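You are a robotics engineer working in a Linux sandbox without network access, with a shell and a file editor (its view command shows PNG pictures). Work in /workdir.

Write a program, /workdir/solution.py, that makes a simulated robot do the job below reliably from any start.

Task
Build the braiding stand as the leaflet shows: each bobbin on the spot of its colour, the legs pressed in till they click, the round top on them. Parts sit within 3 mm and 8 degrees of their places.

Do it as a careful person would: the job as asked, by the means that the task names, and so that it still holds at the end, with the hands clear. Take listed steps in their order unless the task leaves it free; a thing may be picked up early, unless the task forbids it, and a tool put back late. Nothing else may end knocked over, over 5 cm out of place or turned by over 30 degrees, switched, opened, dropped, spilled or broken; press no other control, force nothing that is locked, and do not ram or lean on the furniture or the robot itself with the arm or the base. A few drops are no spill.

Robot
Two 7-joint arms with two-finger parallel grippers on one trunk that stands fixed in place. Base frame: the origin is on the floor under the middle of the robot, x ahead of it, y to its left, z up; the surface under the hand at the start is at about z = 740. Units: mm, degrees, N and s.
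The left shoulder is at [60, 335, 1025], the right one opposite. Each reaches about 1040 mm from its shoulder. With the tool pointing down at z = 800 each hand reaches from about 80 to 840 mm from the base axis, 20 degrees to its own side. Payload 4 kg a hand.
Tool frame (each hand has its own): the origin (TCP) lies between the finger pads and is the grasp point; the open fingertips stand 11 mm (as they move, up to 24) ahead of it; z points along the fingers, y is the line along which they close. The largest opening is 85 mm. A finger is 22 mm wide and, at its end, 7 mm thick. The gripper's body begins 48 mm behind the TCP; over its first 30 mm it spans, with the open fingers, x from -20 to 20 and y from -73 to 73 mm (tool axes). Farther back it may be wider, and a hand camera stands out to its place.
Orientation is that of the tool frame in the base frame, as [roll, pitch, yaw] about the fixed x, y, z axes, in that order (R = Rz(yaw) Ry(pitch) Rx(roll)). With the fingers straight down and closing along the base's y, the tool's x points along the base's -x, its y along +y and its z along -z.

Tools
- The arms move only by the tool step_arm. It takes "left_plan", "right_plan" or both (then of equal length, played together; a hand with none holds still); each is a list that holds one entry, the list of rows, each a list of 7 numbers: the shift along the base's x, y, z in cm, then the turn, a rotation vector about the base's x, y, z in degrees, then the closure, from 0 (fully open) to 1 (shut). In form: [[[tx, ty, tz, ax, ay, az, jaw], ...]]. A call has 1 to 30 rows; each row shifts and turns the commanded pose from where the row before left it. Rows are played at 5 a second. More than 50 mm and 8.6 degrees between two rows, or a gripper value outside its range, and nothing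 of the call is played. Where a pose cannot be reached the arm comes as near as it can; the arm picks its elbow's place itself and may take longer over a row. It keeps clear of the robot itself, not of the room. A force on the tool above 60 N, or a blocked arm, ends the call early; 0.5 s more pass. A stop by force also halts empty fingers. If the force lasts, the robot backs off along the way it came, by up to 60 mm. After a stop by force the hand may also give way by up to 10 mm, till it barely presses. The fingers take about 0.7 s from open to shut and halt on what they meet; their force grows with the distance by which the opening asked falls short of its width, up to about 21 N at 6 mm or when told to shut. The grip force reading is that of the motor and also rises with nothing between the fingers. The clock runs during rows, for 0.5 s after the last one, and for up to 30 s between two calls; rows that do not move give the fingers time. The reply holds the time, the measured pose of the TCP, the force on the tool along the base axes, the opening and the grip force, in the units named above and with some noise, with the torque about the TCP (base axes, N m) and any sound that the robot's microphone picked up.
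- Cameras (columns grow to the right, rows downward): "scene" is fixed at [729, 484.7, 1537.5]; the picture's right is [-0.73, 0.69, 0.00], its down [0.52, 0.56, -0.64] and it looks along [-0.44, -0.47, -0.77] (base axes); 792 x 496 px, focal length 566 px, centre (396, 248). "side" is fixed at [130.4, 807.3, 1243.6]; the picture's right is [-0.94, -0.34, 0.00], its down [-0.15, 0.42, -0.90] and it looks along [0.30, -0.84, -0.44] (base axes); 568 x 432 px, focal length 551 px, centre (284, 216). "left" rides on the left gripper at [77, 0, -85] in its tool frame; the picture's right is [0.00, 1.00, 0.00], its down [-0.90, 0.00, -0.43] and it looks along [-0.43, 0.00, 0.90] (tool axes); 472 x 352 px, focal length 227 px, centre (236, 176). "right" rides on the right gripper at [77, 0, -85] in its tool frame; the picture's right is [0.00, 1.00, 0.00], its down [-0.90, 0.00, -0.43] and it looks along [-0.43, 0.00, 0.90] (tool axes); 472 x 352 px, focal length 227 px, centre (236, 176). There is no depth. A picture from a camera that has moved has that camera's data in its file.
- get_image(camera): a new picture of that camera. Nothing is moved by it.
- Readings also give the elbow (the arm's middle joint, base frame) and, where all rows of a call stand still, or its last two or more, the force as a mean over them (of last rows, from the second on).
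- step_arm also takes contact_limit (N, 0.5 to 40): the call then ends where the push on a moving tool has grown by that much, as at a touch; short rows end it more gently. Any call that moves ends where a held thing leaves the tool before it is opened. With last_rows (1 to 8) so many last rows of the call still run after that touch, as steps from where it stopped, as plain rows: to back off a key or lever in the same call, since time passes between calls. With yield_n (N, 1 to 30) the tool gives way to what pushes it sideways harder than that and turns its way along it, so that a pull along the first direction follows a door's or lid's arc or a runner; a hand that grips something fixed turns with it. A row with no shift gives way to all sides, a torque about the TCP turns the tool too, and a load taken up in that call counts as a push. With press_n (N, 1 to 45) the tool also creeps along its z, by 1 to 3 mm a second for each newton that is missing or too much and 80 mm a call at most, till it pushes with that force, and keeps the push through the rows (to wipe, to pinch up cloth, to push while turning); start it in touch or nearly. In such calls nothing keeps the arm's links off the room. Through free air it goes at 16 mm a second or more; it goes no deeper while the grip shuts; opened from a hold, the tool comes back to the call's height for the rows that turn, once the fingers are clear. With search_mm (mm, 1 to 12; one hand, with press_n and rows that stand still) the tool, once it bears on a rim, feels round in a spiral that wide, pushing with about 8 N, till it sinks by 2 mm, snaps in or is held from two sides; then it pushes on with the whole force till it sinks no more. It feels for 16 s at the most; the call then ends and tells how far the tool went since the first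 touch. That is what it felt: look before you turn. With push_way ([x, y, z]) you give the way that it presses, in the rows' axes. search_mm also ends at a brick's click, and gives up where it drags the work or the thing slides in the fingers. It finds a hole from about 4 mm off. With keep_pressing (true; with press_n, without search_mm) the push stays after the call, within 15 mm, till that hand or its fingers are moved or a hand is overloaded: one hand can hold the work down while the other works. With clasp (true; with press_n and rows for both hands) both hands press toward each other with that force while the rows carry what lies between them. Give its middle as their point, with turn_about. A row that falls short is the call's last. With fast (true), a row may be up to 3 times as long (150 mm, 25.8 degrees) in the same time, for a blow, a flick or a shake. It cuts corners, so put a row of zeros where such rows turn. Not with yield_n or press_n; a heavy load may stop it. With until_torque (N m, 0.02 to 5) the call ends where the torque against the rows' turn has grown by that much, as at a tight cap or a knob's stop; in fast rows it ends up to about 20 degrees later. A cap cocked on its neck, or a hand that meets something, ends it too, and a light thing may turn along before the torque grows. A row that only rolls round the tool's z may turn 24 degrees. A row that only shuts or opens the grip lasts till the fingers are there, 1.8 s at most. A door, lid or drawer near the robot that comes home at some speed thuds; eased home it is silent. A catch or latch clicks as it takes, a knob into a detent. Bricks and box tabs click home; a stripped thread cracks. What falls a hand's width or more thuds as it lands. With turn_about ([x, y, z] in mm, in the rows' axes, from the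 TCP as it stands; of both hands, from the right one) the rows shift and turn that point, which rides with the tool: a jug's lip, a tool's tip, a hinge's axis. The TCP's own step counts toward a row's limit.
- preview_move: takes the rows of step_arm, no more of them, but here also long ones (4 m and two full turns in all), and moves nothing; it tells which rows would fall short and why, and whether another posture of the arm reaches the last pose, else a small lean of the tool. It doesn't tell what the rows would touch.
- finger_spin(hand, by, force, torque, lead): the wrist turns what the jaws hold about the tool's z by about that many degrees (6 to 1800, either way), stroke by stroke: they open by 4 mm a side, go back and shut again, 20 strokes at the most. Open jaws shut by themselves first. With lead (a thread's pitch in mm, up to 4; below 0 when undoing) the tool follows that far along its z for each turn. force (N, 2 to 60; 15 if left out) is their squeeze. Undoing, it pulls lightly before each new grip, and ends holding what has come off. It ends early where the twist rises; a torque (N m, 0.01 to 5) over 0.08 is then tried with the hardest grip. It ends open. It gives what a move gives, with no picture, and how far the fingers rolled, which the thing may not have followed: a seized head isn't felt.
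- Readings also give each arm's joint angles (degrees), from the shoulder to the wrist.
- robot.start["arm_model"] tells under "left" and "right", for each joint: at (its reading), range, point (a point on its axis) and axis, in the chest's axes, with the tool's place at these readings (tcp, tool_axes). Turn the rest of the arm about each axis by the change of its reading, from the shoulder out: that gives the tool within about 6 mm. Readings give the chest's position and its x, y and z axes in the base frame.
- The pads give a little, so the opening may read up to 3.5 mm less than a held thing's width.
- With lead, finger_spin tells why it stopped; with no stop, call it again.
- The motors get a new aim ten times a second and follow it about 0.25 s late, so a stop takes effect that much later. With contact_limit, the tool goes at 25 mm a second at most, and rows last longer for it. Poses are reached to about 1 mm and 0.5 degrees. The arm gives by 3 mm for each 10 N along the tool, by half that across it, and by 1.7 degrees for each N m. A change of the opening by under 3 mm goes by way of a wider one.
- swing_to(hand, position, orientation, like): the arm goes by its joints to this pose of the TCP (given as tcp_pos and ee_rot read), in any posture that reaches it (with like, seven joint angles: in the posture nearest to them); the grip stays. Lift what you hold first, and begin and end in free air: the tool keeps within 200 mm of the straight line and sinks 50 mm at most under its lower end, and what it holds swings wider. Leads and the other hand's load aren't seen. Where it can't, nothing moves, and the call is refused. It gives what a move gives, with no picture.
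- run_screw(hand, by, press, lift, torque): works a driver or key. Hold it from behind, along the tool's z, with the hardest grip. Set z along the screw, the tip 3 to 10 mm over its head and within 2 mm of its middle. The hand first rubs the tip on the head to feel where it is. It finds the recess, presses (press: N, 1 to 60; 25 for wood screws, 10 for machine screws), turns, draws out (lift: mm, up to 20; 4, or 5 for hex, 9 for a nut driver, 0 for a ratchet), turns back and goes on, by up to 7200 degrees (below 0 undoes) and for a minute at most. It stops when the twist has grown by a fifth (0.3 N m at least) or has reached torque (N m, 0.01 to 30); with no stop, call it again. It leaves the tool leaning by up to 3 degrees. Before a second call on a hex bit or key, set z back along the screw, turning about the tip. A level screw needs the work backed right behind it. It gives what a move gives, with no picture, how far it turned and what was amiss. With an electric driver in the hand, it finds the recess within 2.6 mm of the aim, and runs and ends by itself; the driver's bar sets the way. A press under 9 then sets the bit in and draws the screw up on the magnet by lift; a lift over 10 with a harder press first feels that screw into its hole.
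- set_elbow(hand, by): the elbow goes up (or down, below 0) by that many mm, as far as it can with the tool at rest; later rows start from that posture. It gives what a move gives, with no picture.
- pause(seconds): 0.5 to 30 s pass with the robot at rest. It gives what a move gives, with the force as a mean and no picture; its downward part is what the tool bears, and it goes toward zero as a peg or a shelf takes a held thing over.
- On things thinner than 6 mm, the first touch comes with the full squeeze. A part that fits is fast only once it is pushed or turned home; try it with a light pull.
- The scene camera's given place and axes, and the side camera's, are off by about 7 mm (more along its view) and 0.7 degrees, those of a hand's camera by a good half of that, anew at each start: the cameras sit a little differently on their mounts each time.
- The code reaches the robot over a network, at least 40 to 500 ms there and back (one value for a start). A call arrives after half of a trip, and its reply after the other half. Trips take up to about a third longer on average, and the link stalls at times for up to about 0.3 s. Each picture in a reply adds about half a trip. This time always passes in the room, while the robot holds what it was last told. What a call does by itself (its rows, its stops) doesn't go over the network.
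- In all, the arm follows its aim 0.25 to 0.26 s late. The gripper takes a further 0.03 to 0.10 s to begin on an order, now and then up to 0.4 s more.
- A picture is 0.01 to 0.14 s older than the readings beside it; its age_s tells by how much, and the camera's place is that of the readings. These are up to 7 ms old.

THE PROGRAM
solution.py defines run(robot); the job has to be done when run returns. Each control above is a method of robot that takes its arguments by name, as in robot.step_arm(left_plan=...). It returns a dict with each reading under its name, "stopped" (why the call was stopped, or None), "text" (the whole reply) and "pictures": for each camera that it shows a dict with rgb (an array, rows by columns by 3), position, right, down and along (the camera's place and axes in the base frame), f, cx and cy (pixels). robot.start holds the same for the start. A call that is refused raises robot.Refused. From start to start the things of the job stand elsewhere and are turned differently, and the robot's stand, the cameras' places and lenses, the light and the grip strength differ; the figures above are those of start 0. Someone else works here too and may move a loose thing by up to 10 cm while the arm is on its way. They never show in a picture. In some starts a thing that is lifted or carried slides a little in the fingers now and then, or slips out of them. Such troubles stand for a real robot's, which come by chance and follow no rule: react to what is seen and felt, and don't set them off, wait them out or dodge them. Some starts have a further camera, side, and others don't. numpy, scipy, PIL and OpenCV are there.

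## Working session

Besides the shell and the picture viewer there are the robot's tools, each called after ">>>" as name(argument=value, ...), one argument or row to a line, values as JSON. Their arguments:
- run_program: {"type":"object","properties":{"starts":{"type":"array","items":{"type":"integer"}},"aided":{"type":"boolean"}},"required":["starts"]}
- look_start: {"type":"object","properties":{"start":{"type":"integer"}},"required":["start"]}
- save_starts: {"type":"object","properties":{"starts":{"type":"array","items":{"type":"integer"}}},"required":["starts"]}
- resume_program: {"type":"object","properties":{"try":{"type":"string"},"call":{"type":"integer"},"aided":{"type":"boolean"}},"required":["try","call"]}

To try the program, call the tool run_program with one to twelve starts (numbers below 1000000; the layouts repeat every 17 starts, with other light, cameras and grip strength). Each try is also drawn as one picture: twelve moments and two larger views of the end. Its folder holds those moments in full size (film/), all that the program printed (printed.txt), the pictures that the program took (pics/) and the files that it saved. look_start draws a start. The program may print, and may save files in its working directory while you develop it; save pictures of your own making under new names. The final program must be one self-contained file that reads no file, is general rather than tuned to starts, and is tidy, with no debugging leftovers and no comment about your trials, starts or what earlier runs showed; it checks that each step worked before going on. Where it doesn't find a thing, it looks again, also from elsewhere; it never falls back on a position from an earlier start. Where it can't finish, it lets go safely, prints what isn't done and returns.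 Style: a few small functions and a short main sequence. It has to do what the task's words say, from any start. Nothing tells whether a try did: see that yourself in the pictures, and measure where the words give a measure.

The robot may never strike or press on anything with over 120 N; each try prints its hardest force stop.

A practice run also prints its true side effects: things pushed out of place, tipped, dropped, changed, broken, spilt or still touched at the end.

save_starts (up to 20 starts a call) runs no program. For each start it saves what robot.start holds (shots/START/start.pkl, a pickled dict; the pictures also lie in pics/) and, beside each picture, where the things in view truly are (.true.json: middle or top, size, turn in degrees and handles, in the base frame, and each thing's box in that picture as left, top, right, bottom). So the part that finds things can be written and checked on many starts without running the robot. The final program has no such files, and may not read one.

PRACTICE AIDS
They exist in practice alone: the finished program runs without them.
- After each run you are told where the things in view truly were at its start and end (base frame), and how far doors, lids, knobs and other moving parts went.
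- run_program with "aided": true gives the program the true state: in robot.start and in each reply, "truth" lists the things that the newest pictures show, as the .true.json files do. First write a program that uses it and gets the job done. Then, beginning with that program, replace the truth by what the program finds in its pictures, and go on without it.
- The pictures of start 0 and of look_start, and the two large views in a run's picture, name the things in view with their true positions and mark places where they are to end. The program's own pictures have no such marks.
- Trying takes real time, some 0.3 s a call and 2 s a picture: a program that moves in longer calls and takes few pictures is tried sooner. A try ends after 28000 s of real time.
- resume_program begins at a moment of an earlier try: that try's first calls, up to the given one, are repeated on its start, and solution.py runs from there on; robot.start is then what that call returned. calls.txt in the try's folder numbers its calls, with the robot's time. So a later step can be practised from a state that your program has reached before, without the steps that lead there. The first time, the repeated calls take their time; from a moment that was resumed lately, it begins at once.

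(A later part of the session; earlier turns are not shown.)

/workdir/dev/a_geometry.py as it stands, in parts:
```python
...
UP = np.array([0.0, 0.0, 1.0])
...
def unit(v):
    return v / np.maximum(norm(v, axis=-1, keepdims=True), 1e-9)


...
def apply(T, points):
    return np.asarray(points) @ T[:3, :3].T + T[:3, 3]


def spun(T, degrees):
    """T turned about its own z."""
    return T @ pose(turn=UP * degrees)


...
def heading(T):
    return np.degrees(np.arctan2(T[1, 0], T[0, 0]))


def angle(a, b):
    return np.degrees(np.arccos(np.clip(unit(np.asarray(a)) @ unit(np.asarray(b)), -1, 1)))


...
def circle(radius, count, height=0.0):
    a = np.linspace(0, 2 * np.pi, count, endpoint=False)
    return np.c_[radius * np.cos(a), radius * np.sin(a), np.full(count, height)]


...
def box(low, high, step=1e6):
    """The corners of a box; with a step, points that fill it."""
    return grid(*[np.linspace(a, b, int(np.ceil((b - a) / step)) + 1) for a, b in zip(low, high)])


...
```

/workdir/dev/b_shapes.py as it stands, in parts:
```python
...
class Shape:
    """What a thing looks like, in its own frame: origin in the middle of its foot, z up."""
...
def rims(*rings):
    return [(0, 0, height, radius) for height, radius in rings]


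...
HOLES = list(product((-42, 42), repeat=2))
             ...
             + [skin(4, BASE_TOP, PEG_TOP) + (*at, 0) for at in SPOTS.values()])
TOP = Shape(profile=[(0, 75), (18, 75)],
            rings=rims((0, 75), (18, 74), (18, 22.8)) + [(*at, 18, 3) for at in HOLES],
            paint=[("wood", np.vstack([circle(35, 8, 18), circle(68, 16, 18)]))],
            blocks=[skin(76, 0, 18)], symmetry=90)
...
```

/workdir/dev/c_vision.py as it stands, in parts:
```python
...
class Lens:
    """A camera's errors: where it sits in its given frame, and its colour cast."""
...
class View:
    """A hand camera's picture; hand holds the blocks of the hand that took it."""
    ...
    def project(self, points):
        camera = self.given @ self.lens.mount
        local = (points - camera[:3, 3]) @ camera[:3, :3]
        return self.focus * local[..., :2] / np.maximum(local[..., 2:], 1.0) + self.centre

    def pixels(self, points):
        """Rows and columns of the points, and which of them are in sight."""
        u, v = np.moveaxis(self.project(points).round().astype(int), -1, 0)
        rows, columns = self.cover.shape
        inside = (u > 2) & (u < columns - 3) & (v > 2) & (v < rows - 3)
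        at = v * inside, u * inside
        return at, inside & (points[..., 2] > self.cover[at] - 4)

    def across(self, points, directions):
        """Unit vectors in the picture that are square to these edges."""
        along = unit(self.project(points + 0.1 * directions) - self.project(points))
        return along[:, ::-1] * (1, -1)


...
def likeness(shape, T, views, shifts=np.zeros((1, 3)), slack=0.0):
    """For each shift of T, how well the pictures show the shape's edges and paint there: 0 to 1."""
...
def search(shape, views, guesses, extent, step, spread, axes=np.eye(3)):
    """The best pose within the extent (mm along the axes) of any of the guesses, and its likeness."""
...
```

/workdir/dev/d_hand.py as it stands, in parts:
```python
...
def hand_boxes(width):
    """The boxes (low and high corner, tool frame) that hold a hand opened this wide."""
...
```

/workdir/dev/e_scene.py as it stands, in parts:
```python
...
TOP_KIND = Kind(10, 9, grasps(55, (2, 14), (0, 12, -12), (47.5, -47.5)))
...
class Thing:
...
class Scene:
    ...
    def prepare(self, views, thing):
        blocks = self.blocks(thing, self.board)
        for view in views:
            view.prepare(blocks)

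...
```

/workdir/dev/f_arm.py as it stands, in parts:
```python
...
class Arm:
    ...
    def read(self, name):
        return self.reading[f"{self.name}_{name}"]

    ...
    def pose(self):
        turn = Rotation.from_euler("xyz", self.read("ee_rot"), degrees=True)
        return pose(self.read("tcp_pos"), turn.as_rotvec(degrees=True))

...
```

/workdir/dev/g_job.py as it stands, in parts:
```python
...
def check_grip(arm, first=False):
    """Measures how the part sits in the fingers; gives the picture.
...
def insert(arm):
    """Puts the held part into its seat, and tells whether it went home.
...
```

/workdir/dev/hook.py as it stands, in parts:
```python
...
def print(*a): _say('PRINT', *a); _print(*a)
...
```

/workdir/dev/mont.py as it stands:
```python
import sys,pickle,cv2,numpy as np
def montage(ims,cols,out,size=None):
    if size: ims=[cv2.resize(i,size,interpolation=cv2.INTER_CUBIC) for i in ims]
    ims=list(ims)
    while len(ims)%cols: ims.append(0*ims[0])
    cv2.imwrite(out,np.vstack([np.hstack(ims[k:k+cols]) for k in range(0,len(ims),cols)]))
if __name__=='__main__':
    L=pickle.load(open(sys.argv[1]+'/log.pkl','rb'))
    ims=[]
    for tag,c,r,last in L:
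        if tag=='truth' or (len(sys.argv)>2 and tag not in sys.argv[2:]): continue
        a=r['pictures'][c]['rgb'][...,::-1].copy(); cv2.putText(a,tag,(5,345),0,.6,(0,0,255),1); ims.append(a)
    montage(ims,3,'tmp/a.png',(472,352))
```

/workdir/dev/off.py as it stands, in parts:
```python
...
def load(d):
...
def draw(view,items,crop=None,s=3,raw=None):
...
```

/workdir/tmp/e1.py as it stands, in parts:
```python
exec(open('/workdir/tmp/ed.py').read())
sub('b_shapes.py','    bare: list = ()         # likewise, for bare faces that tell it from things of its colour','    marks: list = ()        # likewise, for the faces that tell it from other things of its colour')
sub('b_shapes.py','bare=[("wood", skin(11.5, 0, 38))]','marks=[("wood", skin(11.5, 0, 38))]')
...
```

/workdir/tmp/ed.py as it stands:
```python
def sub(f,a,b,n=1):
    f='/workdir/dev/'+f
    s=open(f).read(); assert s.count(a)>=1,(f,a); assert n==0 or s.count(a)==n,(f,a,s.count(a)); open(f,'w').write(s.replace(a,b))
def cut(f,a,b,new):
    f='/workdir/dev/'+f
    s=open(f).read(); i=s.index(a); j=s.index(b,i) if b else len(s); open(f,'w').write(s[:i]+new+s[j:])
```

View /workdir/tmp/a.png

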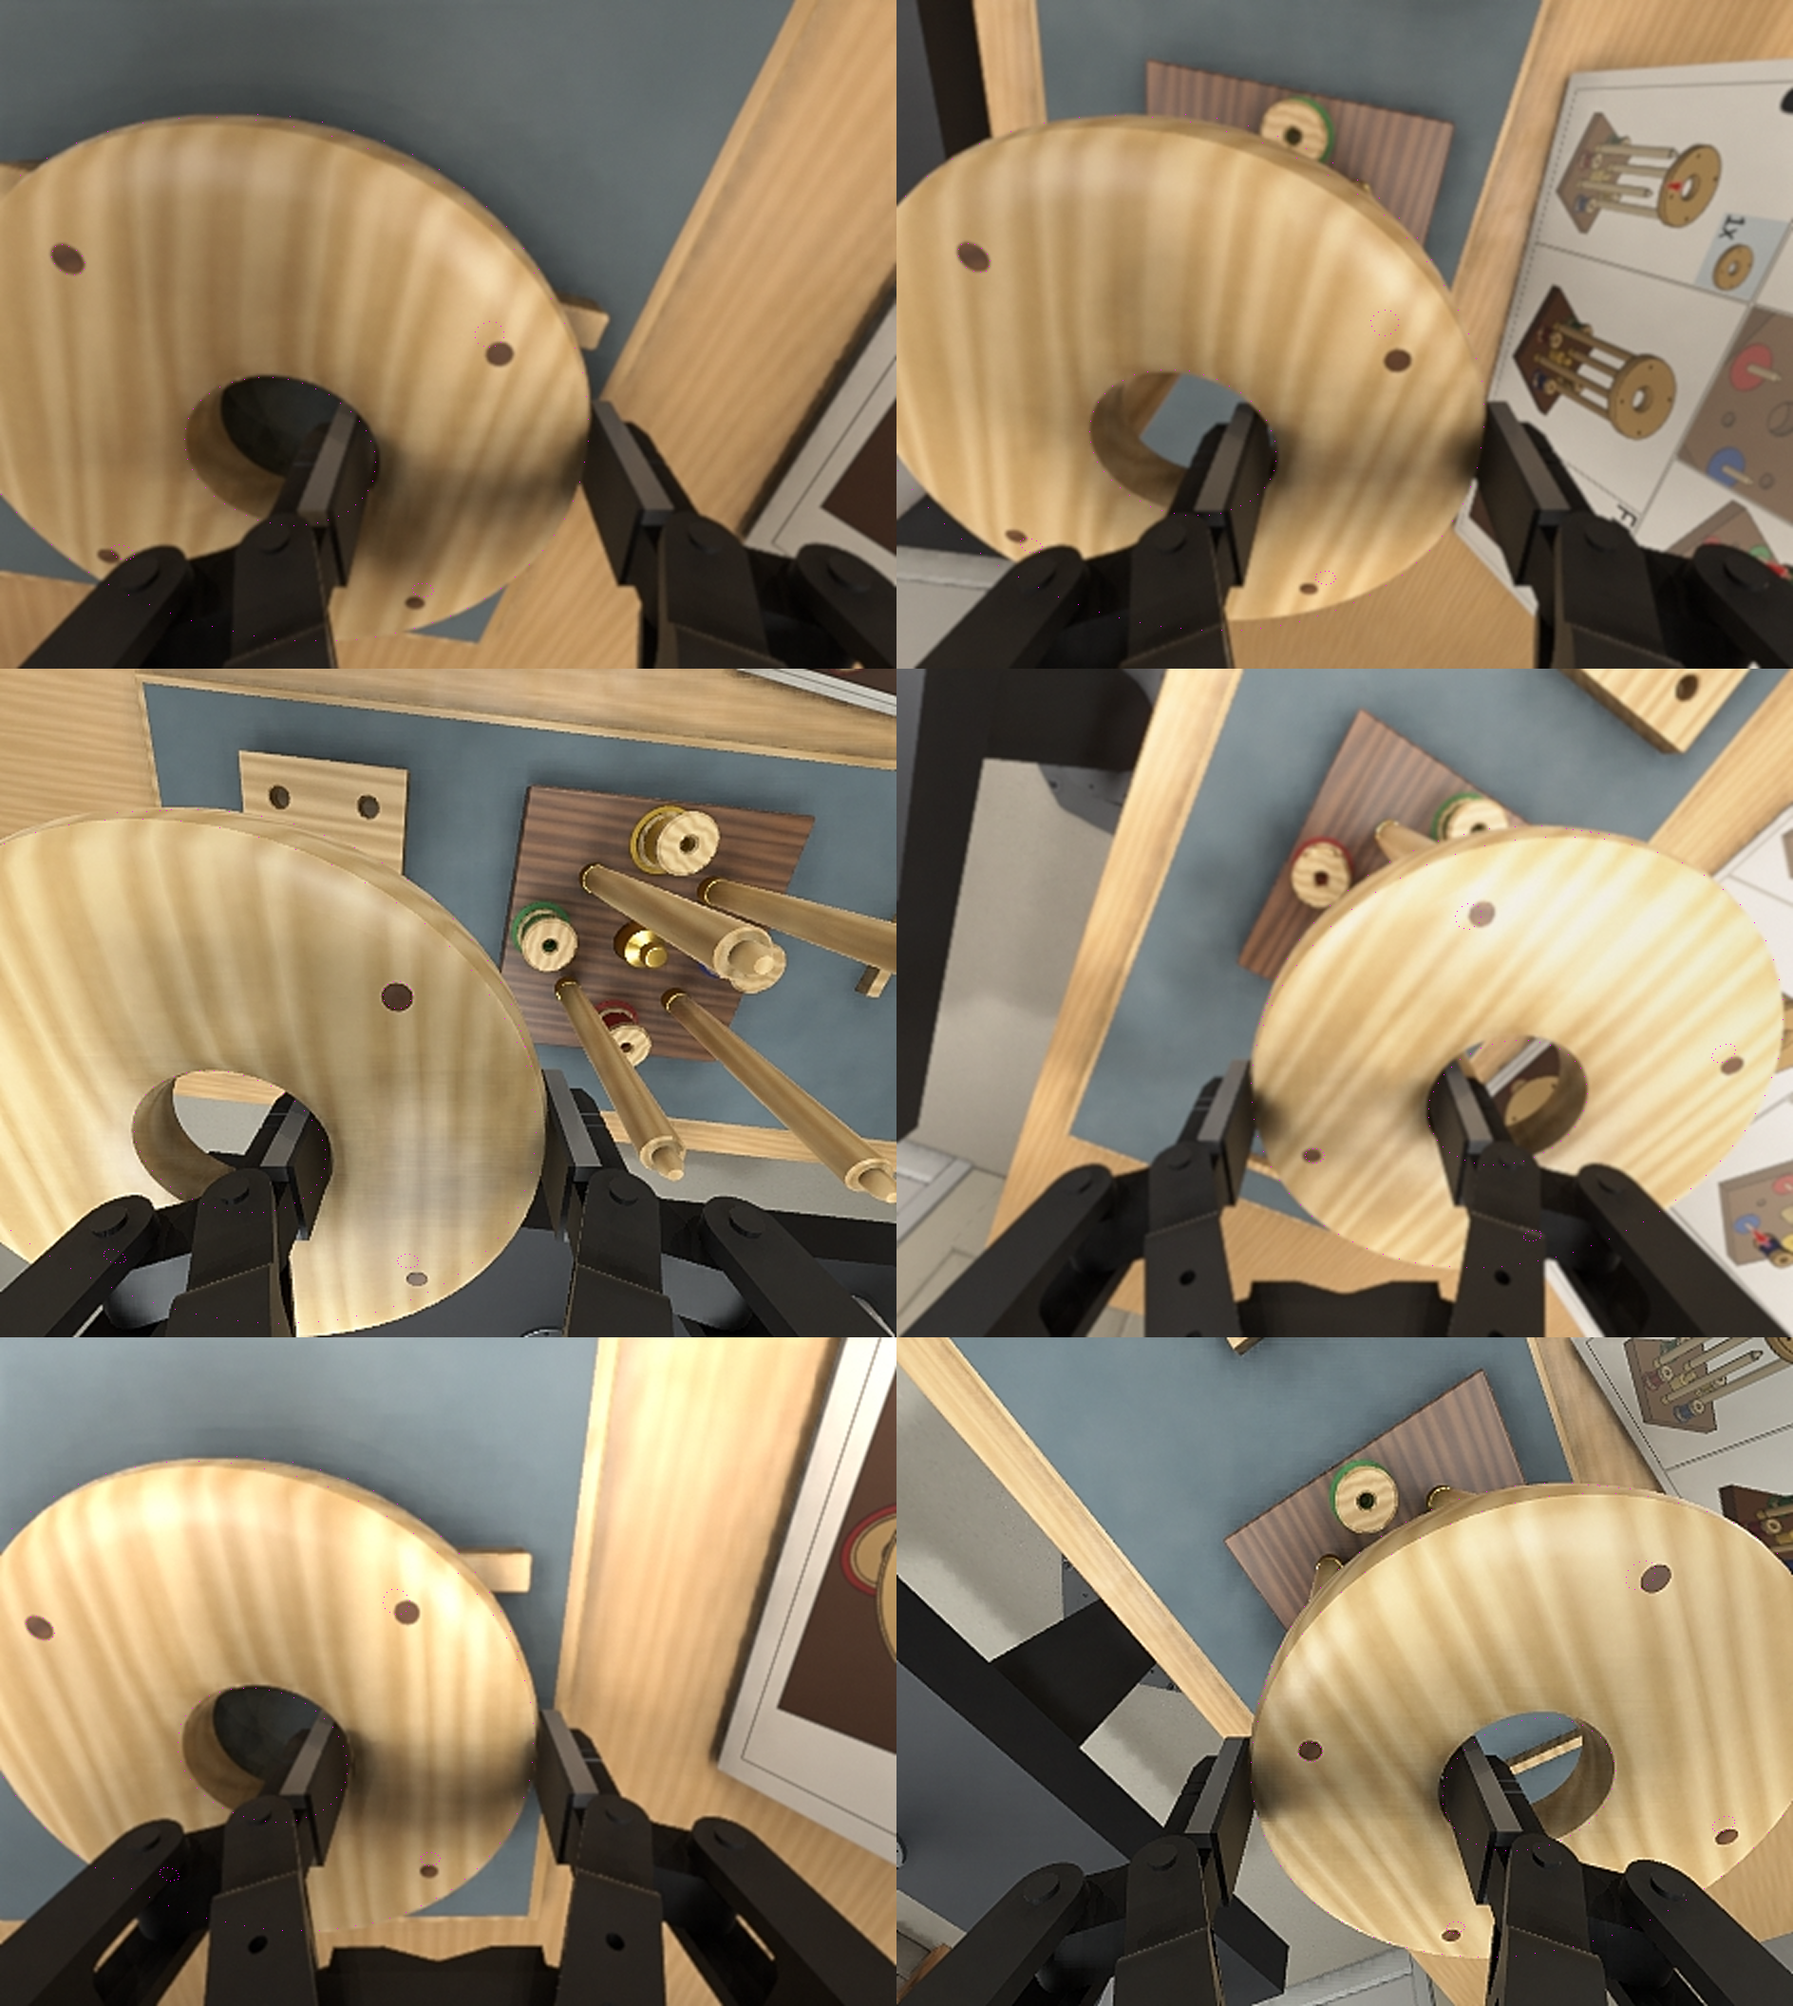

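```bash
cd /workdir; cat > tmp/y3.py <<'E'
exec(open('/workdir/dev/off.py').read())
cases=[]
for d in sorted(glob.glob('/workdir/runs/01[4-9]*')):
    try: C=pickle.load(open(d+'/cases.pkl','rb'))
    except Exception: continue
    C=[c for c in C if 'top' in c['name']]
    if not C: continue
    L=pickle.load(open(d+'/log.pkl','rb'))
    for k,c in enumerate(C):
        o=L[c['n']][2]
        tt=[t for t in o.get('truth',[]) if 'top' in t['name']]
        if tt:
            c.update(pic=o['pictures'][c['side']],truth=tt[0],run=d[-11:],k=k); cases.append(c)
pickle.dump(cases,open('/workdir/tmp/topcases.pkl','wb'))
print(len(cases),cases[0]['truth'])
for c in cases:
    T=c['tool']@c['grip'];t=c['truth']
    print(c['run'],c['k'],'err',apply(T,TOP.middle)-t['centre'],'yaw',round((heading(T)-t['yaw']+45)%90-45,1),'tilt',round(angle(T[:3,2],UP),1),t['tilt'])
E
python tmp/y3.py | head -100
```

```text
82 {'name': 'round braiding top', 'centre': [557.0, -241.0, 773.0], 'size': [150.0, 150.0, 18.0], 'yaw': -89.0, 'tilt': 0, 'foot_top_z': [764.0, 782.0]}
014_start10 0 err [ 0.56  0.85 -2.05] yaw -1.0 tilt 0.7 0
014_start10 1 err [1.59 0.97 0.21] yaw -0.1 tilt 1.9 1
014_start10 2 err [ 2.13  0.73 -0.4 ] yaw -0.1 tilt 0.2 2
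014_start10 3 err [ 1.99  0.95 -0.57] yaw -0.1 tilt 0.2 2
014_start10 4 err [ 2.22  1.88 -0.07] yaw -0.2 tilt 0.4 2
014_start11 0 err [ 1.08  0.38 -2.38] yaw 0.0 tilt 0.4 0
014_start11 1 err [ 1.08  0.83 -2.42] yaw -0.0 tilt 0.2 0
014_start11 2 err [ 1.43  0.54 -0.  ] yaw 0.0 tilt 0.1 0
014_start13 0 err [-0.9  -1.07 -2.24] yaw 2.2 tilt 0.5 0
014_start13 1 err [-0.54 -0.24 -2.42] yaw -0.6 tilt 0.1 1
014_start13 2 err [-0.06 -1.13 -2.21] yaw -0.4 tilt 0.3 1
014_start15 0 err [ 0.65 -0.18 -3.04] yaw 2.0 tilt 0.8 0
014_start15 1 err [ 0.25 -0.12 -0.84] yaw -0.2 tilt 0.2 1
014_start15 2 err [ 0.33 -0.36 -0.95] yaw 0.6 tilt 0.3 1
014_start15 3 err [ 0.28  0.2  -0.19] yaw 0.7 tilt 0.4 1
014_start16 0 err [ 0.7  -1.51 -2.56] yaw 1.6 tilt 0.3 0
014_start16 1 err [ 1.09 -1.1   0.51] yaw -0.4 tilt 0.2 0
014_start16 2 err [ 0.58 -1.05  0.21] yaw -0.1 tilt 0.3 0
/014_start2 0 err [ 1.38  1.03 -1.56] yaw -0.7 tilt 0.8 0
/014_start2 1 err [1.08 1.22 1.14] yaw -0.3 tilt 0.3 1
/014_start2 2 err [ 0.54  0.47 -1.54] yaw 1.9 tilt 0.1 0
/014_start2 3 err [0.82 0.55 0.65] yaw 0.5 tilt 0.2 0
/014_start5 0 err [-1.35  0.72 -2.51] yaw 0.6 tilt 0.5 0
/014_start5 1 err [-0.87  0.54  0.36] yaw -0.1 tilt 0.2 0
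/014_start5 2 err [-1.93  0.74 -1.39] yaw 0.0 tilt 0.2 1
/014_start5 3 err [-1.74  0.62 -1.64] yaw 0.4 tilt 0.3 1
015_start18 0 err [-1.82 -0.9  -1.95] yaw 0.4 tilt 0.2 0
015_start18 1 err [-0.66 -0.91  0.43] yaw 0.5 tilt 0.3 0
015_start18 2 err [-0.94 -1.5   0.29] yaw -0.1 tilt 0.2 0
015_start20 0 err [ 0.91 -0.08 -1.44] yaw 0.1 tilt 1.0 0
015_start20 1 err [ 0.45 -0.08 -1.88] yaw -0.0 tilt 0.3 1
015_start20 2 err [ 0.58  0.25 -1.72] yaw -0.3 tilt 0.5 0
015_start20 3 err [ 0.43 -0.63 -1.32] yaw 0.4 tilt 0.3 1
015_start23 0 err [-1.81  0.17 -2.22] yaw -0.7 tilt 0.6 0
015_start23 1 err [-1.01 -0.32  0.74] yaw -0.3 tilt 0.2 0
015_start23 2 err [-1.68  0.   -2.16] yaw 2.6 tilt 0.2 1
015_start25 0 err [-1.21  0.24 -2.96] yaw 1.2 tilt 0.2 0
015_start25 1 err [-1.03  0.84 -3.19] yaw 1.0 tilt 0.1 0
015_start25 2 err [-1.07  0.58 -2.19] yaw 0.7 tilt 0.1 0
015_start26 0 err [-2.72 -0.69 -2.13] yaw -0.1 tilt 0.1 0
015_start26 1 err [-1.69 -0.76  0.2 ] yaw -0.1 tilt 0.1 0
015_start26 2 err [-1.48 -0.35  0.79] yaw 0.4 tilt 0.1 0
015_start33 0 err [ 0.4  -1.23 -1.89] yaw 2.7 tilt 0.5 0
015_start33 1 err [ 0.73 -0.4  -1.6 ] yaw 5.1 tilt 0.2 4
015_start33 2 err [ 1.47 -0.67 -1.72] yaw 4.9 tilt 0.3 3
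015_start33 3 err [ 1.52 -1.05 -1.58] yaw 5.3 tilt 0.0 4
017_start52 0 err [ 1.33 -1.62 -2.42] yaw -0.3 tilt 0.5 0
017_start52 1 err [ 1.2  -1.4  -2.17] yaw -0.9 tilt 0.3 0
017_start52 2 err [ 1.41 -1.47 -0.74] yaw -0.3 tilt 0.1 1
017_start53 0 err [ 2.11 -0.9  -2.24] yaw 0.3 tilt 0.7 0
017_start53 1 err [ 0.78 -1.3  -1.43] yaw 0.5 tilt 0.1 1
017_start53 2 err [ 1.46 -1.56 -1.78] yaw 0.9 tilt 0.2 1
017_start53 3 err [ 0.97 -1.73 -1.62] yaw 0.7 tilt 0.2 1
017_start57 0 err [-0.01  1.85 -2.43] yaw 0.3 tilt 0.8 0
017_start57 1 err [-0.27  0.57 -4.11] yaw -0.4 tilt 0.7 0
017_start57 2 err [ 0.31  0.05 -4.38] yaw -0.3 tilt 0.3 1
017_start59 0 err [-1.73 -0.32 -2.37] yaw 0.6 tilt 1.0 0
017_start59 1 err [ 0.71 -1.58  0.49] yaw 2.0 tilt 0.4 1
017_start59 2 err [-1.92 -1.38 -1.76] yaw 1.2 tilt 0.9 1
017_start59 3 err [-1.43 -1.79 -1.53] yaw 0.9 tilt 0.5 1
017_start59 4 err [-2.07 -1.35 -1.42] yaw 0.3 tilt 0.2 1
017_start63 0 err [-1.78 -0.25 -2.18] yaw 0.4 tilt 0.9 0
017_start63 1 err [-1.65  0.22  0.52] yaw 0.2 tilt 0.0 1
017_start63 2 err [-1.81  0.19  0.94] yaw -0.0 tilt 0.0 1
017_start65 0 err [ 1.19  0.69 -3.11] yaw -1.2 tilt 0.7 0
017_start65 1 err [ 0.47 -0.21 -0.62] yaw -0.3 tilt 0.5 1
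017_start65 2 err [ 0.73 -0.28 -0.36] yaw 0.3 tilt 0.2 1
017_start67 0 err [-0.62  1.   -2.42] yaw -1.3 tilt 0.5 0
017_start67 1 err [-0.85  1.53 -2.5 ] yaw -1.2 tilt 0.1 0
017_start67 2 err [-0.69  0.9  -2.12] yaw -1.2 tilt 0.2 0
018_start56 0 err [ 0.33 -1.46 -1.82] yaw 0.4 tilt 0.5 0
018_start56 1 err [ 0.48 -1.88 -1.51] yaw 0.9 tilt 0.2 1
018_start56 2 err [ 0.16 -1.9  -1.38] yaw 0.9 tilt 0.2 1
018_start56 3 err [ 0.85 -1.44  0.31] yaw 0.3 tilt 0.2 1
019_start68 0 err [ 0.28 -1.44 -3.41] yaw 2.0 tilt 0.5 0
019_start68 1 err [ 0.18 -0.54 -4.22] yaw 1.4 tilt 0.2 1
019_start68 2 err [-0.28 -0.61 -2.51] yaw 0.1 tilt 0.3 0
019_start68 3 err [ 0.13 -0.43 -2.71] yaw 0.2 tilt 0.5 0
019_start74 0 err [-1.09 -1.52 -2.18] yaw -0.3 tilt 0.7 0
019_start74 1 err [-1.81  0.28 -5.24] yaw -2.1 tilt 2.5 2
019_start74 2 err [-1.02  0.11 -5.56] yaw -1.9 tilt 0.2 1
019_start74 3 err [-0.71 -0.18 -1.72] yaw -0.3 tilt 0.1 1
```

```bash
cd /workdir; cat > tmp/y4.py <<'E'
exec(open('/workdir/dev/off.py').read())
cases=pickle.load(open('/workdir/tmp/topcases.pkl','rb'))
def view_of(c): 
    v=View(c['pic'],Lens(c['mount'],c['cast']),[apply(c['tool'],box(*b)) for b in hand_boxes(c['width'])[:7]]); return v
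DOTS=Shape(rings=[(*at,18,3) for at in HOLES],blocks=TOP.blocks,detail=8)
ims=[]
for c in cases:
    if c['k']: continue
    t=c['truth'];v=view_of(c)
    T=pose(np.array(t['centre'])-9*UP,UP*t['yaw'])
    Td,s=search(DOTS,[v],[spun(T,a) for a in (-2,-1,0,1,2)],(3,3,3),1,(2,2,2,.3,.3,1))
    print(c['run'],round(s,2),'dots err',Td[:3,3]-T[:3,3],round(heading(inv(T)@Td),1),round(angle(Td[:3,2],UP),1))
    if len(ims)<2: ims.append(draw(v,[(TOP,Td)],s=4,raw=c['pic']))
cv2.imwrite('tmp/a.png',ims[1])
E
python tmp/y4.py
```

```text
014_start10 0.62 dots err [1.02 0.93 0.4 ] -0.7 0.0
014_start11 0.61 dots err [1.39 0.65 0.49] 0.0 0.0
014_start13 0.62 dots err [ 0.02 -1.71  0.4 ] 0.2 0.0
014_start15 0.61 dots err [ 0.48  0.01 -0.26] 0.5 0.0
014_start16 0.63 dots err [ 0.99 -1.16  0.17] 0.1 0.1
/014_start2 0.64 dots err [1.09 1.3  0.9 ] 0.2 0.0
/014_start5 0.62 dots err [-0.94  0.95  0.33] 0.1 0.0
015_start18 0.62 dots err [-1.64 -1.29  0.59] 0.1 0.0
015_start20 0.62 dots err [ 0.93 -0.33  0.88] -0.2 0.0
015_start23 0.62 dots err [-1.85  0.32  0.11] -0.2 0.0
015_start25 0.6 dots err [-0.73  0.51 -0.01] 0.4 0.0
015_start26 0.61 dots err [-2.24 -0.42  0.75] 0.1 0.0
015_start33 0.62 dots err [ 0.81 -1.72  0.87] -0.2 0.0
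017_start52 0.5 dots err [-0.18 -0.32 -1.11] -2.0 0.0
017_start53 0.55 dots err [ 1.53 -0.74  0.28] -0.4 0.0
017_start57 0.55 dots err [0.27 1.99 0.42] -0.1 0.0
017_start59 0.57 dots err [-1.17 -0.08  0.04] -0.2 0.0
017_start63 0.57 dots err [-1.85  0.13  0.83] 0.1 0.0
017_start65 0.55 dots err [ 0.89  0.33 -0.06] -0.7 0.0
017_start67 0.58 dots err [-0.17  1.36  0.36] -0.7 0.0
018_start56 0.59 dots err [ 1.03 -1.6   0.5 ] -0.6 0.0
019_start68 0.5 dots err [ 0.56 -0.47 -0.69] 1.0 0.0
019_start74 0.59 dots err [-0.78 -1.46  0.43] 0.2 0.0
```

View /workdir/tmp/a.png

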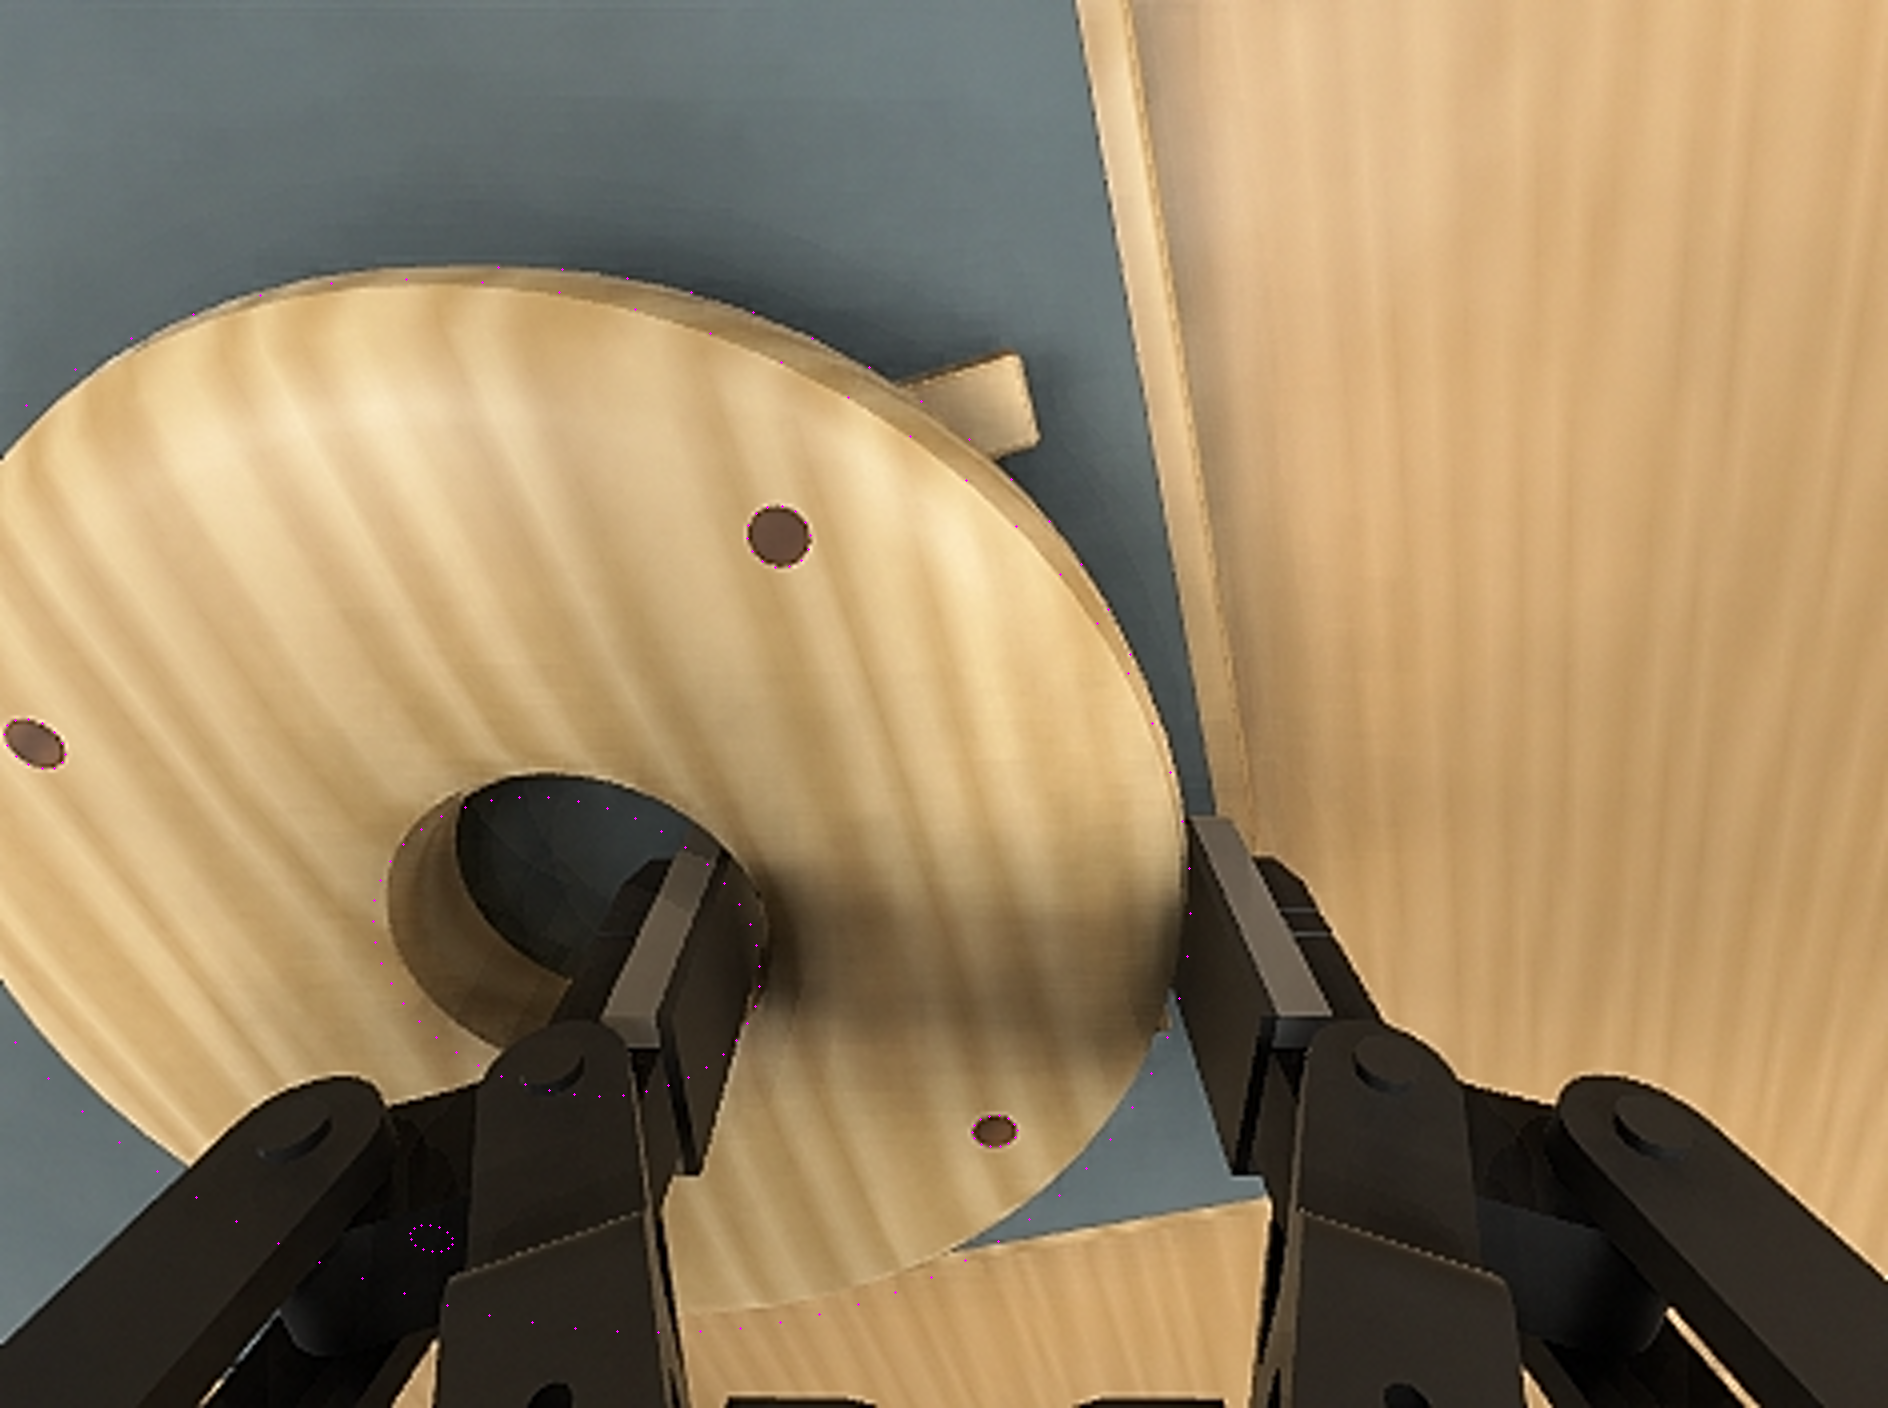

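```bash
cd /workdir; cat > tmp/y5.py <<'E'
exec(open('/workdir/dev/off.py').read())
cases=pickle.load(open('/workdir/tmp/topcases.pkl','rb'))
def view_of(c): 
    v=View(c['pic'],Lens(c['mount'],c['cast']),[apply(c['tool'],box(*b)) for b in hand_boxes(c['width'])[:7]]); return v
DOTS=Shape(rings=[(*at,18,3) for at in HOLES],blocks=TOP.blocks,detail=8)
D=[]
for c in cases[:]:
    if c['k'] or c['run'][:3] not in ('014','015','/01'): continue
    t=c['truth'];v=view_of(c)
    T=pose(np.array(t['centre'])-9*UP,UP*t['yaw'])
    Td,s=search(DOTS,[v],[spun(T,a) for a in (-2,-1,0,1,2)],(3,3,3),1,(2,2,2,.3,.3,1))
    D.append((v,Td))
def contrast(z,r):
    tot=[]
    for v,T in D:
        sp=circle(1,180);p=apply(T,r*sp+z*UP);seen=v.pixels(p)[1]
        n=v.across(p,np.cross(UP,sp)@T[:3,:3].T);u=v.project(p)
        a,b=[cv2.remap(v.image,np.float32(u+s*n)[None],None,cv2.INTER_LINEAR)[0] for s in(-.8,.8)]
        tot.append(np.minimum(norm(a-b,axis=1),40)[seen].mean())
    return np.mean(tot)
for zs,rs in ((np.arange(10,19,.5),np.arange(20,25,.25)),(np.arange(10,19,.5),np.arange(72,77,.25)),(np.arange(-2,6,.5),np.arange(72,77,.25))):
    M=np.array([[contrast(z,r) for r in rs] for z in zs]);i,j=np.unravel_index(M.argmax(),M.shape);print(zs[i],rs[j],M.max())
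E
python tmp/y5.py
```

```text
14.0 23.25 34.511364
15.5 73.5 33.379356
5.5 75.5 19.41762
```

```bash
cd /workdir; python - <<'E'
s=open('tmp/y5.py').read()
s=s[:s.index('for zs,rs')].replace("seen=v.pixels(p)[1]","seen=v.pixels(p)[1]&((sp@unit(apply(inv(T),v.eye)*(1,1,0)))>0.85 if z<12.9 else True)")
s+='''
np.set_printoptions(precision=0)
for zs,rs in ((np.arange(0,13,1),np.arange(72,77,.5)),(np.arange(14,18,.25),np.arange(72,76,.25)),(np.arange(13,16,.25),np.arange(22,25,.25))):
    M=np.array([[contrast(z,r) for r in rs] for z in zs]);print(rs*10)
    for z,m in zip(zs,M): print(z,m)
'''
open('tmp/y5b.py','w').write(s)
E
python tmp/y5b.py
```

```text
[720. 725. 730. 735. 740. 745. 750. 755. 760. 765.]
0 [20. 16. 13. 11. 17. 35. 37. 27. 10.  6.]
1 [22. 17. 13. 11. 14. 32. 38. 31. 11.  7.]
2 [23. 18. 13. 11. 13. 28. 38. 34. 13.  7.]
3 [25. 20. 14. 11. 12. 23. 37. 36. 15.  7.]
4 [26. 22. 15. 11. 12. 20. 36. 37. 19.  8.]
5 [27. 24. 17. 11. 11. 17. 34. 37. 23.  9.]
6 [27. 27. 19. 12. 11. 16. 31. 37. 27. 10.]
7 [25. 29. 21. 12. 10. 15. 28. 36. 29. 13.]
8 [22. 31. 25. 13. 10. 14. 25. 35. 30. 16.]
9 [18. 30. 28. 15. 10. 13. 22. 33. 31. 19.]
10 [13. 28. 32. 18. 10. 13. 21. 31. 31. 21.]
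11 [ 8. 25. 34. 22. 10. 12. 20. 28. 31. 23.]
12 [ 6. 19. 35. 27. 11. 11. 19. 26. 30. 24.]
[720. 722. 725. 728. 730. 732. 735. 738. 740. 742. 745. 748. 750. 752. 755. 758.]
14.0 [ 5.  5.  7. 10. 15. 19. 22. 21. 19. 20. 23. 25. 25. 25. 24. 22.]
14.25 [ 5.  6.  6.  9. 15. 20. 23. 23. 21. 22. 24. 26. 26. 25. 23. 21.]
14.5 [ 5.  6.  6.  9. 15. 21. 25. 26. 24. 24. 25. 26. 25. 24. 22. 20.]
14.75 [ 6.  6.  7.  9. 15. 22. 28. 29. 26. 25. 25. 25. 24. 22. 20. 18.]
15.0 [ 6.  6.  7. 10. 16. 25. 31. 31. 27. 25. 25. 24. 22. 21. 18. 16.]
15.25 [ 6.  7.  8. 11. 19. 28. 33. 32. 28. 25. 24. 22. 21. 18. 16. 15.]
15.5 [ 7.  7. 10. 14. 21. 30. 33. 33. 28. 24. 22. 20. 18. 16. 15. 13.]
15.75 [ 8. 10. 13. 16. 22. 30. 34. 33. 28. 23. 20. 18. 16. 15. 14. 13.]
16.0 [10. 12. 14. 17. 22. 30. 33. 32. 26. 20. 17. 16. 15. 14. 13. 12.]
16.25 [12. 14. 15. 17. 22. 29. 32. 30. 24. 18. 16. 15. 14. 13. 13. 12.]
16.5 [13. 15. 16. 17. 21. 27. 30. 27. 22. 17. 15. 14. 13. 13. 12. 12.]
16.75 [14. 15. 16. 17. 19. 25. 27. 26. 22. 17. 14. 13. 13. 13. 12. 12.]
17.0 [15. 15. 15. 15. 17. 22. 26. 24. 21. 17. 14. 13. 13. 12. 12. 12.]
17.25 [14. 14. 14. 14. 16. 20. 24. 23. 21. 17. 14. 13. 13. 12. 12. 12.]
17.5 [13. 13. 13. 13. 15. 18. 22. 23. 20. 17. 14. 13. 13. 12. 12. 11.]
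17.75 [12. 12. 12. 12. 13. 17. 21. 22. 20. 17. 14. 13. 12. 12. 12. 11.]
[220. 222. 225. 228. 230. 232. 235. 238. 240. 242. 245. 248.]
13.0 [22. 23. 23. 24. 27. 30. 29. 24. 20. 17. 14. 11.]
13.25 [19. 22. 23. 25. 28. 32. 32. 28. 21. 16. 13. 10.]
13.5 [16. 21. 23. 25. 30. 33. 34. 31. 23. 16. 12.  9.]
13.75 [13. 18. 23. 27. 32. 34. 34. 32. 26. 16. 11.  8.]
14.0 [12. 16. 22. 28. 33. 35. 34. 33. 28. 17. 10.  8.]
14.25 [11. 14. 21. 28. 33. 35. 34. 33. 27. 19. 11.  8.]
14.5 [10. 14. 20. 27. 33. 34. 34. 32. 26. 19. 13.  9.]
14.75 [11. 14. 19. 25. 31. 34. 34. 30. 25. 20. 15. 11.]
15.0 [11. 15. 19. 23. 28. 32. 32. 29. 24. 20. 16. 13.]
15.25 [12. 15. 19. 22. 26. 29. 30. 27. 24. 20. 17. 15.]
15.5 [13. 15. 18. 21. 24. 25. 27. 26. 23. 21. 18. 15.]
15.75 [13. 15. 18. 20. 21. 22. 23. 24. 23. 21. 18. 16.]
```

```bash
cd /workdir; python - <<'E'
import sys; sys.path.insert(0,'tmp')
from ed import *
sub('b_shapes.py','''TOP = Shape(profile=[(0, 75), (18, 75)],
            rings=rims((0, 75), (18, 74), (18, 22.8)) + [(*at, 18, 3) for at in HOLES],''','''TOP = Shape(profile=[(0, 75), (14, 75)],
            rings=rims((1, 75), (15.7, 73.5), (14, 23.3)) + [(*at, 18, 3) for at in HOLES],''')
E
cat > tmp/y6.py <<'E'
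exec(open('/workdir/dev/off.py').read())
from types import SimpleNamespace as NS
cases=pickle.load(open('/workdir/tmp/topcases.pkl','rb'))
E=[]
for c in cases:
    t=c['truth']
    v=View(c['pic'],Lens(c['mount'],c['cast']),[apply(c['tool'],box(*b)) for b in hand_boxes(c['width'])[:7]])
    if c['k']==0:
        T=c['tool']@c['prior'];T[2,3]=t['centre'][2]-9+.3
        grip=inv(c['tool'])@T
    part=Thing('top',TOP,TOP_KIND,pose=c['tool']@grip)
    arm=NS(load=part,look=lambda:v,pose=c['tool'],grip=grip,scene=NS(prepare=lambda views,p:v.prepare(c['blocks'])))
    check_grip(arm,first=c['k']==0);grip=arm.grip;T=part.pose
    e=np.r_[apply(T,TOP.middle)-t['centre'],(heading(T)-t['yaw']+45)%90-45,angle(T[:3,2],UP)-t['tilt']];E.append(e)
    print(c['run'],c['k'],e,t['tilt'],round(likeness(TOP,T,[v])[0],2))
print(np.std(E,0),np.abs(E).max(0))
E
python tmp/y6.py
```

```text
014_start10 0 [ 1.05  1.    0.4  -0.67  0.31] 0 0.88
014_start10 1 [ 1.59  1.58  0.86  0.07 -0.54] 1 0.88
014_start10 2 [ 2.13  0.76  0.77 -0.25 -0.2 ] 2 0.88
014_start10 3 [ 1.91  1.02  0.57 -0.24 -0.16] 2 0.89
014_start10 4 [ 2.08  1.8   1.26 -0.27 -0.15] 2 0.87
014_start11 0 [ 1.51  0.66  0.44 -0.26  0.32] 0 0.89
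014_start11 1 [ 1.52  1.17  0.3  -0.05  0.2 ] 0 0.89
014_start11 2 [1.53 0.77 0.27 0.01 0.22] 0 0.89
014_start13 0 [ 0.13 -1.57  0.41  0.19  0.27] 0 0.88
014_start13 1 [ 0.27 -1.14 -0.52 -0.13 -0.6 ] 1 0.83
014_start13 2 [ 0.61 -1.58  0.71 -0.17 -0.47] 1 0.8
014_start15 0 [ 0.28 -0.01  0.18  0.44  0.31] 0 0.87
014_start15 1 [ 0.14 -0.01 -0.6  -0.05 -0.48] 1 0.85
014_start15 2 [ 0.22 -0.35 -0.88  0.86 -0.45] 1 0.87
014_start15 3 [ 0.18  0.16 -0.05  0.73 -0.43] 1 0.87
014_start16 0 [ 1.   -1.08  0.29  0.09  0.19] 0 0.87
014_start16 1 [ 1.16 -0.94  0.64 -0.3   0.25] 0 0.88
014_start16 2 [ 0.64 -0.95  0.28 -0.1   0.27] 0 0.88
/014_start2 0 [1.18 1.26 0.6  0.17 0.35] 0 0.91
/014_start2 1 [ 1.14  1.31  1.17 -0.32 -0.42] 1 0.89
/014_start2 2 [ 0.45  0.83  1.14 -0.09  0.44] 0 0.92
/014_start2 3 [0.86 0.64 0.75 0.4  0.42] 0 0.92
/014_start5 0 [-0.93  1.01  0.31  0.02  0.28] 0 0.89
/014_start5 1 [-0.75  0.61  0.54 -0.1   0.08] 0 0.88
/014_start5 2 [-1.72  1.06  0.95 -0.52 -0.46] 1 0.89
/014_start5 3 [-1.4   0.87  0.84 -0.02 -0.4 ] 1 0.88
015_start18 0 [-1.6  -1.32  0.54 -0.03  0.14] 0 0.87
015_start18 1 [-0.03 -0.97  1.98  0.31  0.1 ] 0 0.71
015_start18 2 [-0.75 -1.45  0.51  0.2   0.37] 0 0.86
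015_start20 0 [ 0.89 -0.38  0.47 -0.25  0.66] 0 0.87
015_start20 1 [ 0.89 -0.77  1.27 -0.1  -0.5 ] 1 0.86
015_start20 2 [ 0.99 -0.14  0.26 -0.13  0.19] 0 0.87
015_start20 3 [ 0.83 -0.84  0.87  0.33 -0.23] 1 0.87
015_start23 0 [-2.09  0.43  0.33 -0.19  0.38] 0 0.89
015_start23 1 [-1.05 -0.17  0.86 -0.23  0.06] 0 0.89
015_start23 2 [-1.91  0.33  0.61  0.23 -0.63] 1 0.86
015_start25 0 [-0.69  0.6   0.13  0.27  0.16] 0 0.88
015_start25 1 [-0.53  1.14 -0.39  0.25  0.12] 0 0.88
015_start25 2 [-0.59  0.74  0.33  0.18  0.14] 0 0.88
015_start26 0 [-2.31 -0.4   0.56  0.01  0.05] 0 0.88
015_start26 1 [-1.59 -0.55  0.52 -0.11  0.18] 0 0.73
015_start26 2 [-1.47 -0.28  0.9   0.35  0.18] 0 0.88
015_start33 0 [ 0.73 -1.66  0.64 -0.23  0.11] 0 0.86
015_start33 1 [ 1.09 -1.1   0.61  0.77 -0.42] 4 0.85
015_start33 2 [ 1.64 -1.38  0.82 -0.01  0.31] 3 0.87
015_start33 3 [ 1.43 -1.99  1.1  -0.02 -0.49] 4 0.86
017_start52 0 [ 1.69 -1.25  0.36  0.34  0.33] 0 0.84
017_start52 1 [ 1.64 -1.13  0.16 -0.21  0.05] 0 0.84
017_start52 2 [ 1.55 -1.07  0.9  -0.16 -0.74] 1 0.82
017_start53 0 [ 1.41 -0.62  0.21 -0.55  0.59] 0 0.87
017_start53 1 [ 0.53 -1.04  0.32  0.06 -0.45] 1 0.87
017_start53 2 [ 1.18 -1.29  0.17  0.42 -0.35] 1 0.85
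017_start53 3 [ 0.45 -1.54  0.63 -0.01 -0.37] 1 0.85
017_start57 0 [ 0.39  2.11  0.32 -0.23  0.47] 0 0.88
017_start57 1 [ 0.38  1.51 -0.07 -0.95  0.37] 0 0.75
017_start57 2 [ 0.98  1.61  0.2  -0.21 -0.68] 1 0.86
017_start59 0 [-1.12 -0.37  0.29 -0.24  0.55] 0 0.88
017_start59 1 [-0.71 -0.3   1.99 -0.24 -0.21] 1 0.74
017_start59 2 [-1.69 -0.37  0.92 -0.09 -0.24] 1 0.83
017_start59 3 [-1.27 -0.88  0.77 -0.17 -0.13] 1 0.84
017_start59 4 [-1.92 -0.62  0.72 -0.68 -0.03] 1 0.85
017_start63 0 [-1.71  0.24  0.42  0.22  0.7 ] 0 0.83
017_start63 1 [-1.57  0.52  0.64  0.33 -0.67] 1 0.84
017_start63 2 [-1.83  0.33  0.94  0.08 -0.57] 1 0.82
017_start65 0 [ 0.76  0.25  0.21 -0.54  0.36] 0 0.85
017_start65 1 [ 0.35 -0.38 -0.4  -0.32 -0.13] 1 0.85
017_start65 2 [ 0.74 -0.43 -0.23  0.22 -0.45] 1 0.85
017_start67 0 [-0.06  1.32  0.34 -0.51  0.28] 0 0.87
017_start67 1 [-0.32  1.9   0.4  -0.04  0.19] 0 0.87
017_start67 2 [-0.12  1.36  0.87 -0.13  0.16] 0 0.87
018_start56 0 [ 1.03 -1.77  0.39 -0.52  0.49] 0 0.86
018_start56 1 [ 0.93 -1.7   0.42  0.11 -0.63] 1 0.87
018_start56 2 [ 0.54 -1.32  0.92  0.17 -0.57] 1 0.86
018_start56 3 [ 0.94 -1.39  0.79  0.18 -0.43] 1 0.86
019_start68 0 [-0.03  0.57  0.19 -0.49  0.37] 0 0.85
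019_start68 1 [ 0.19  1.24 -0.76 -0.67 -0.61] 1 0.85
019_start68 2 [-0.24  0.17 -0.63  0.21  0.16] 0 0.85
019_start68 3 [ 0.27  0.08 -0.64 -0.43  0.34] 0 0.84
019_start74 0 [-0.74 -1.26  0.37  0.12  0.4 ] 0 0.88
019_start74 1 [-1.31 -1.27  0.25 -0.64  0.26] 2 0.88
019_start74 2 [-0.47 -1.85  0.13  0.18 -0.35] 1 0.88
019_start74 3 [-0.58 -0.95  0.37  0.   -0.45] 1 0.88
[1.14 1.06 0.51 0.33 0.39] [2.31 2.11 1.99 0.95 0.74]
```

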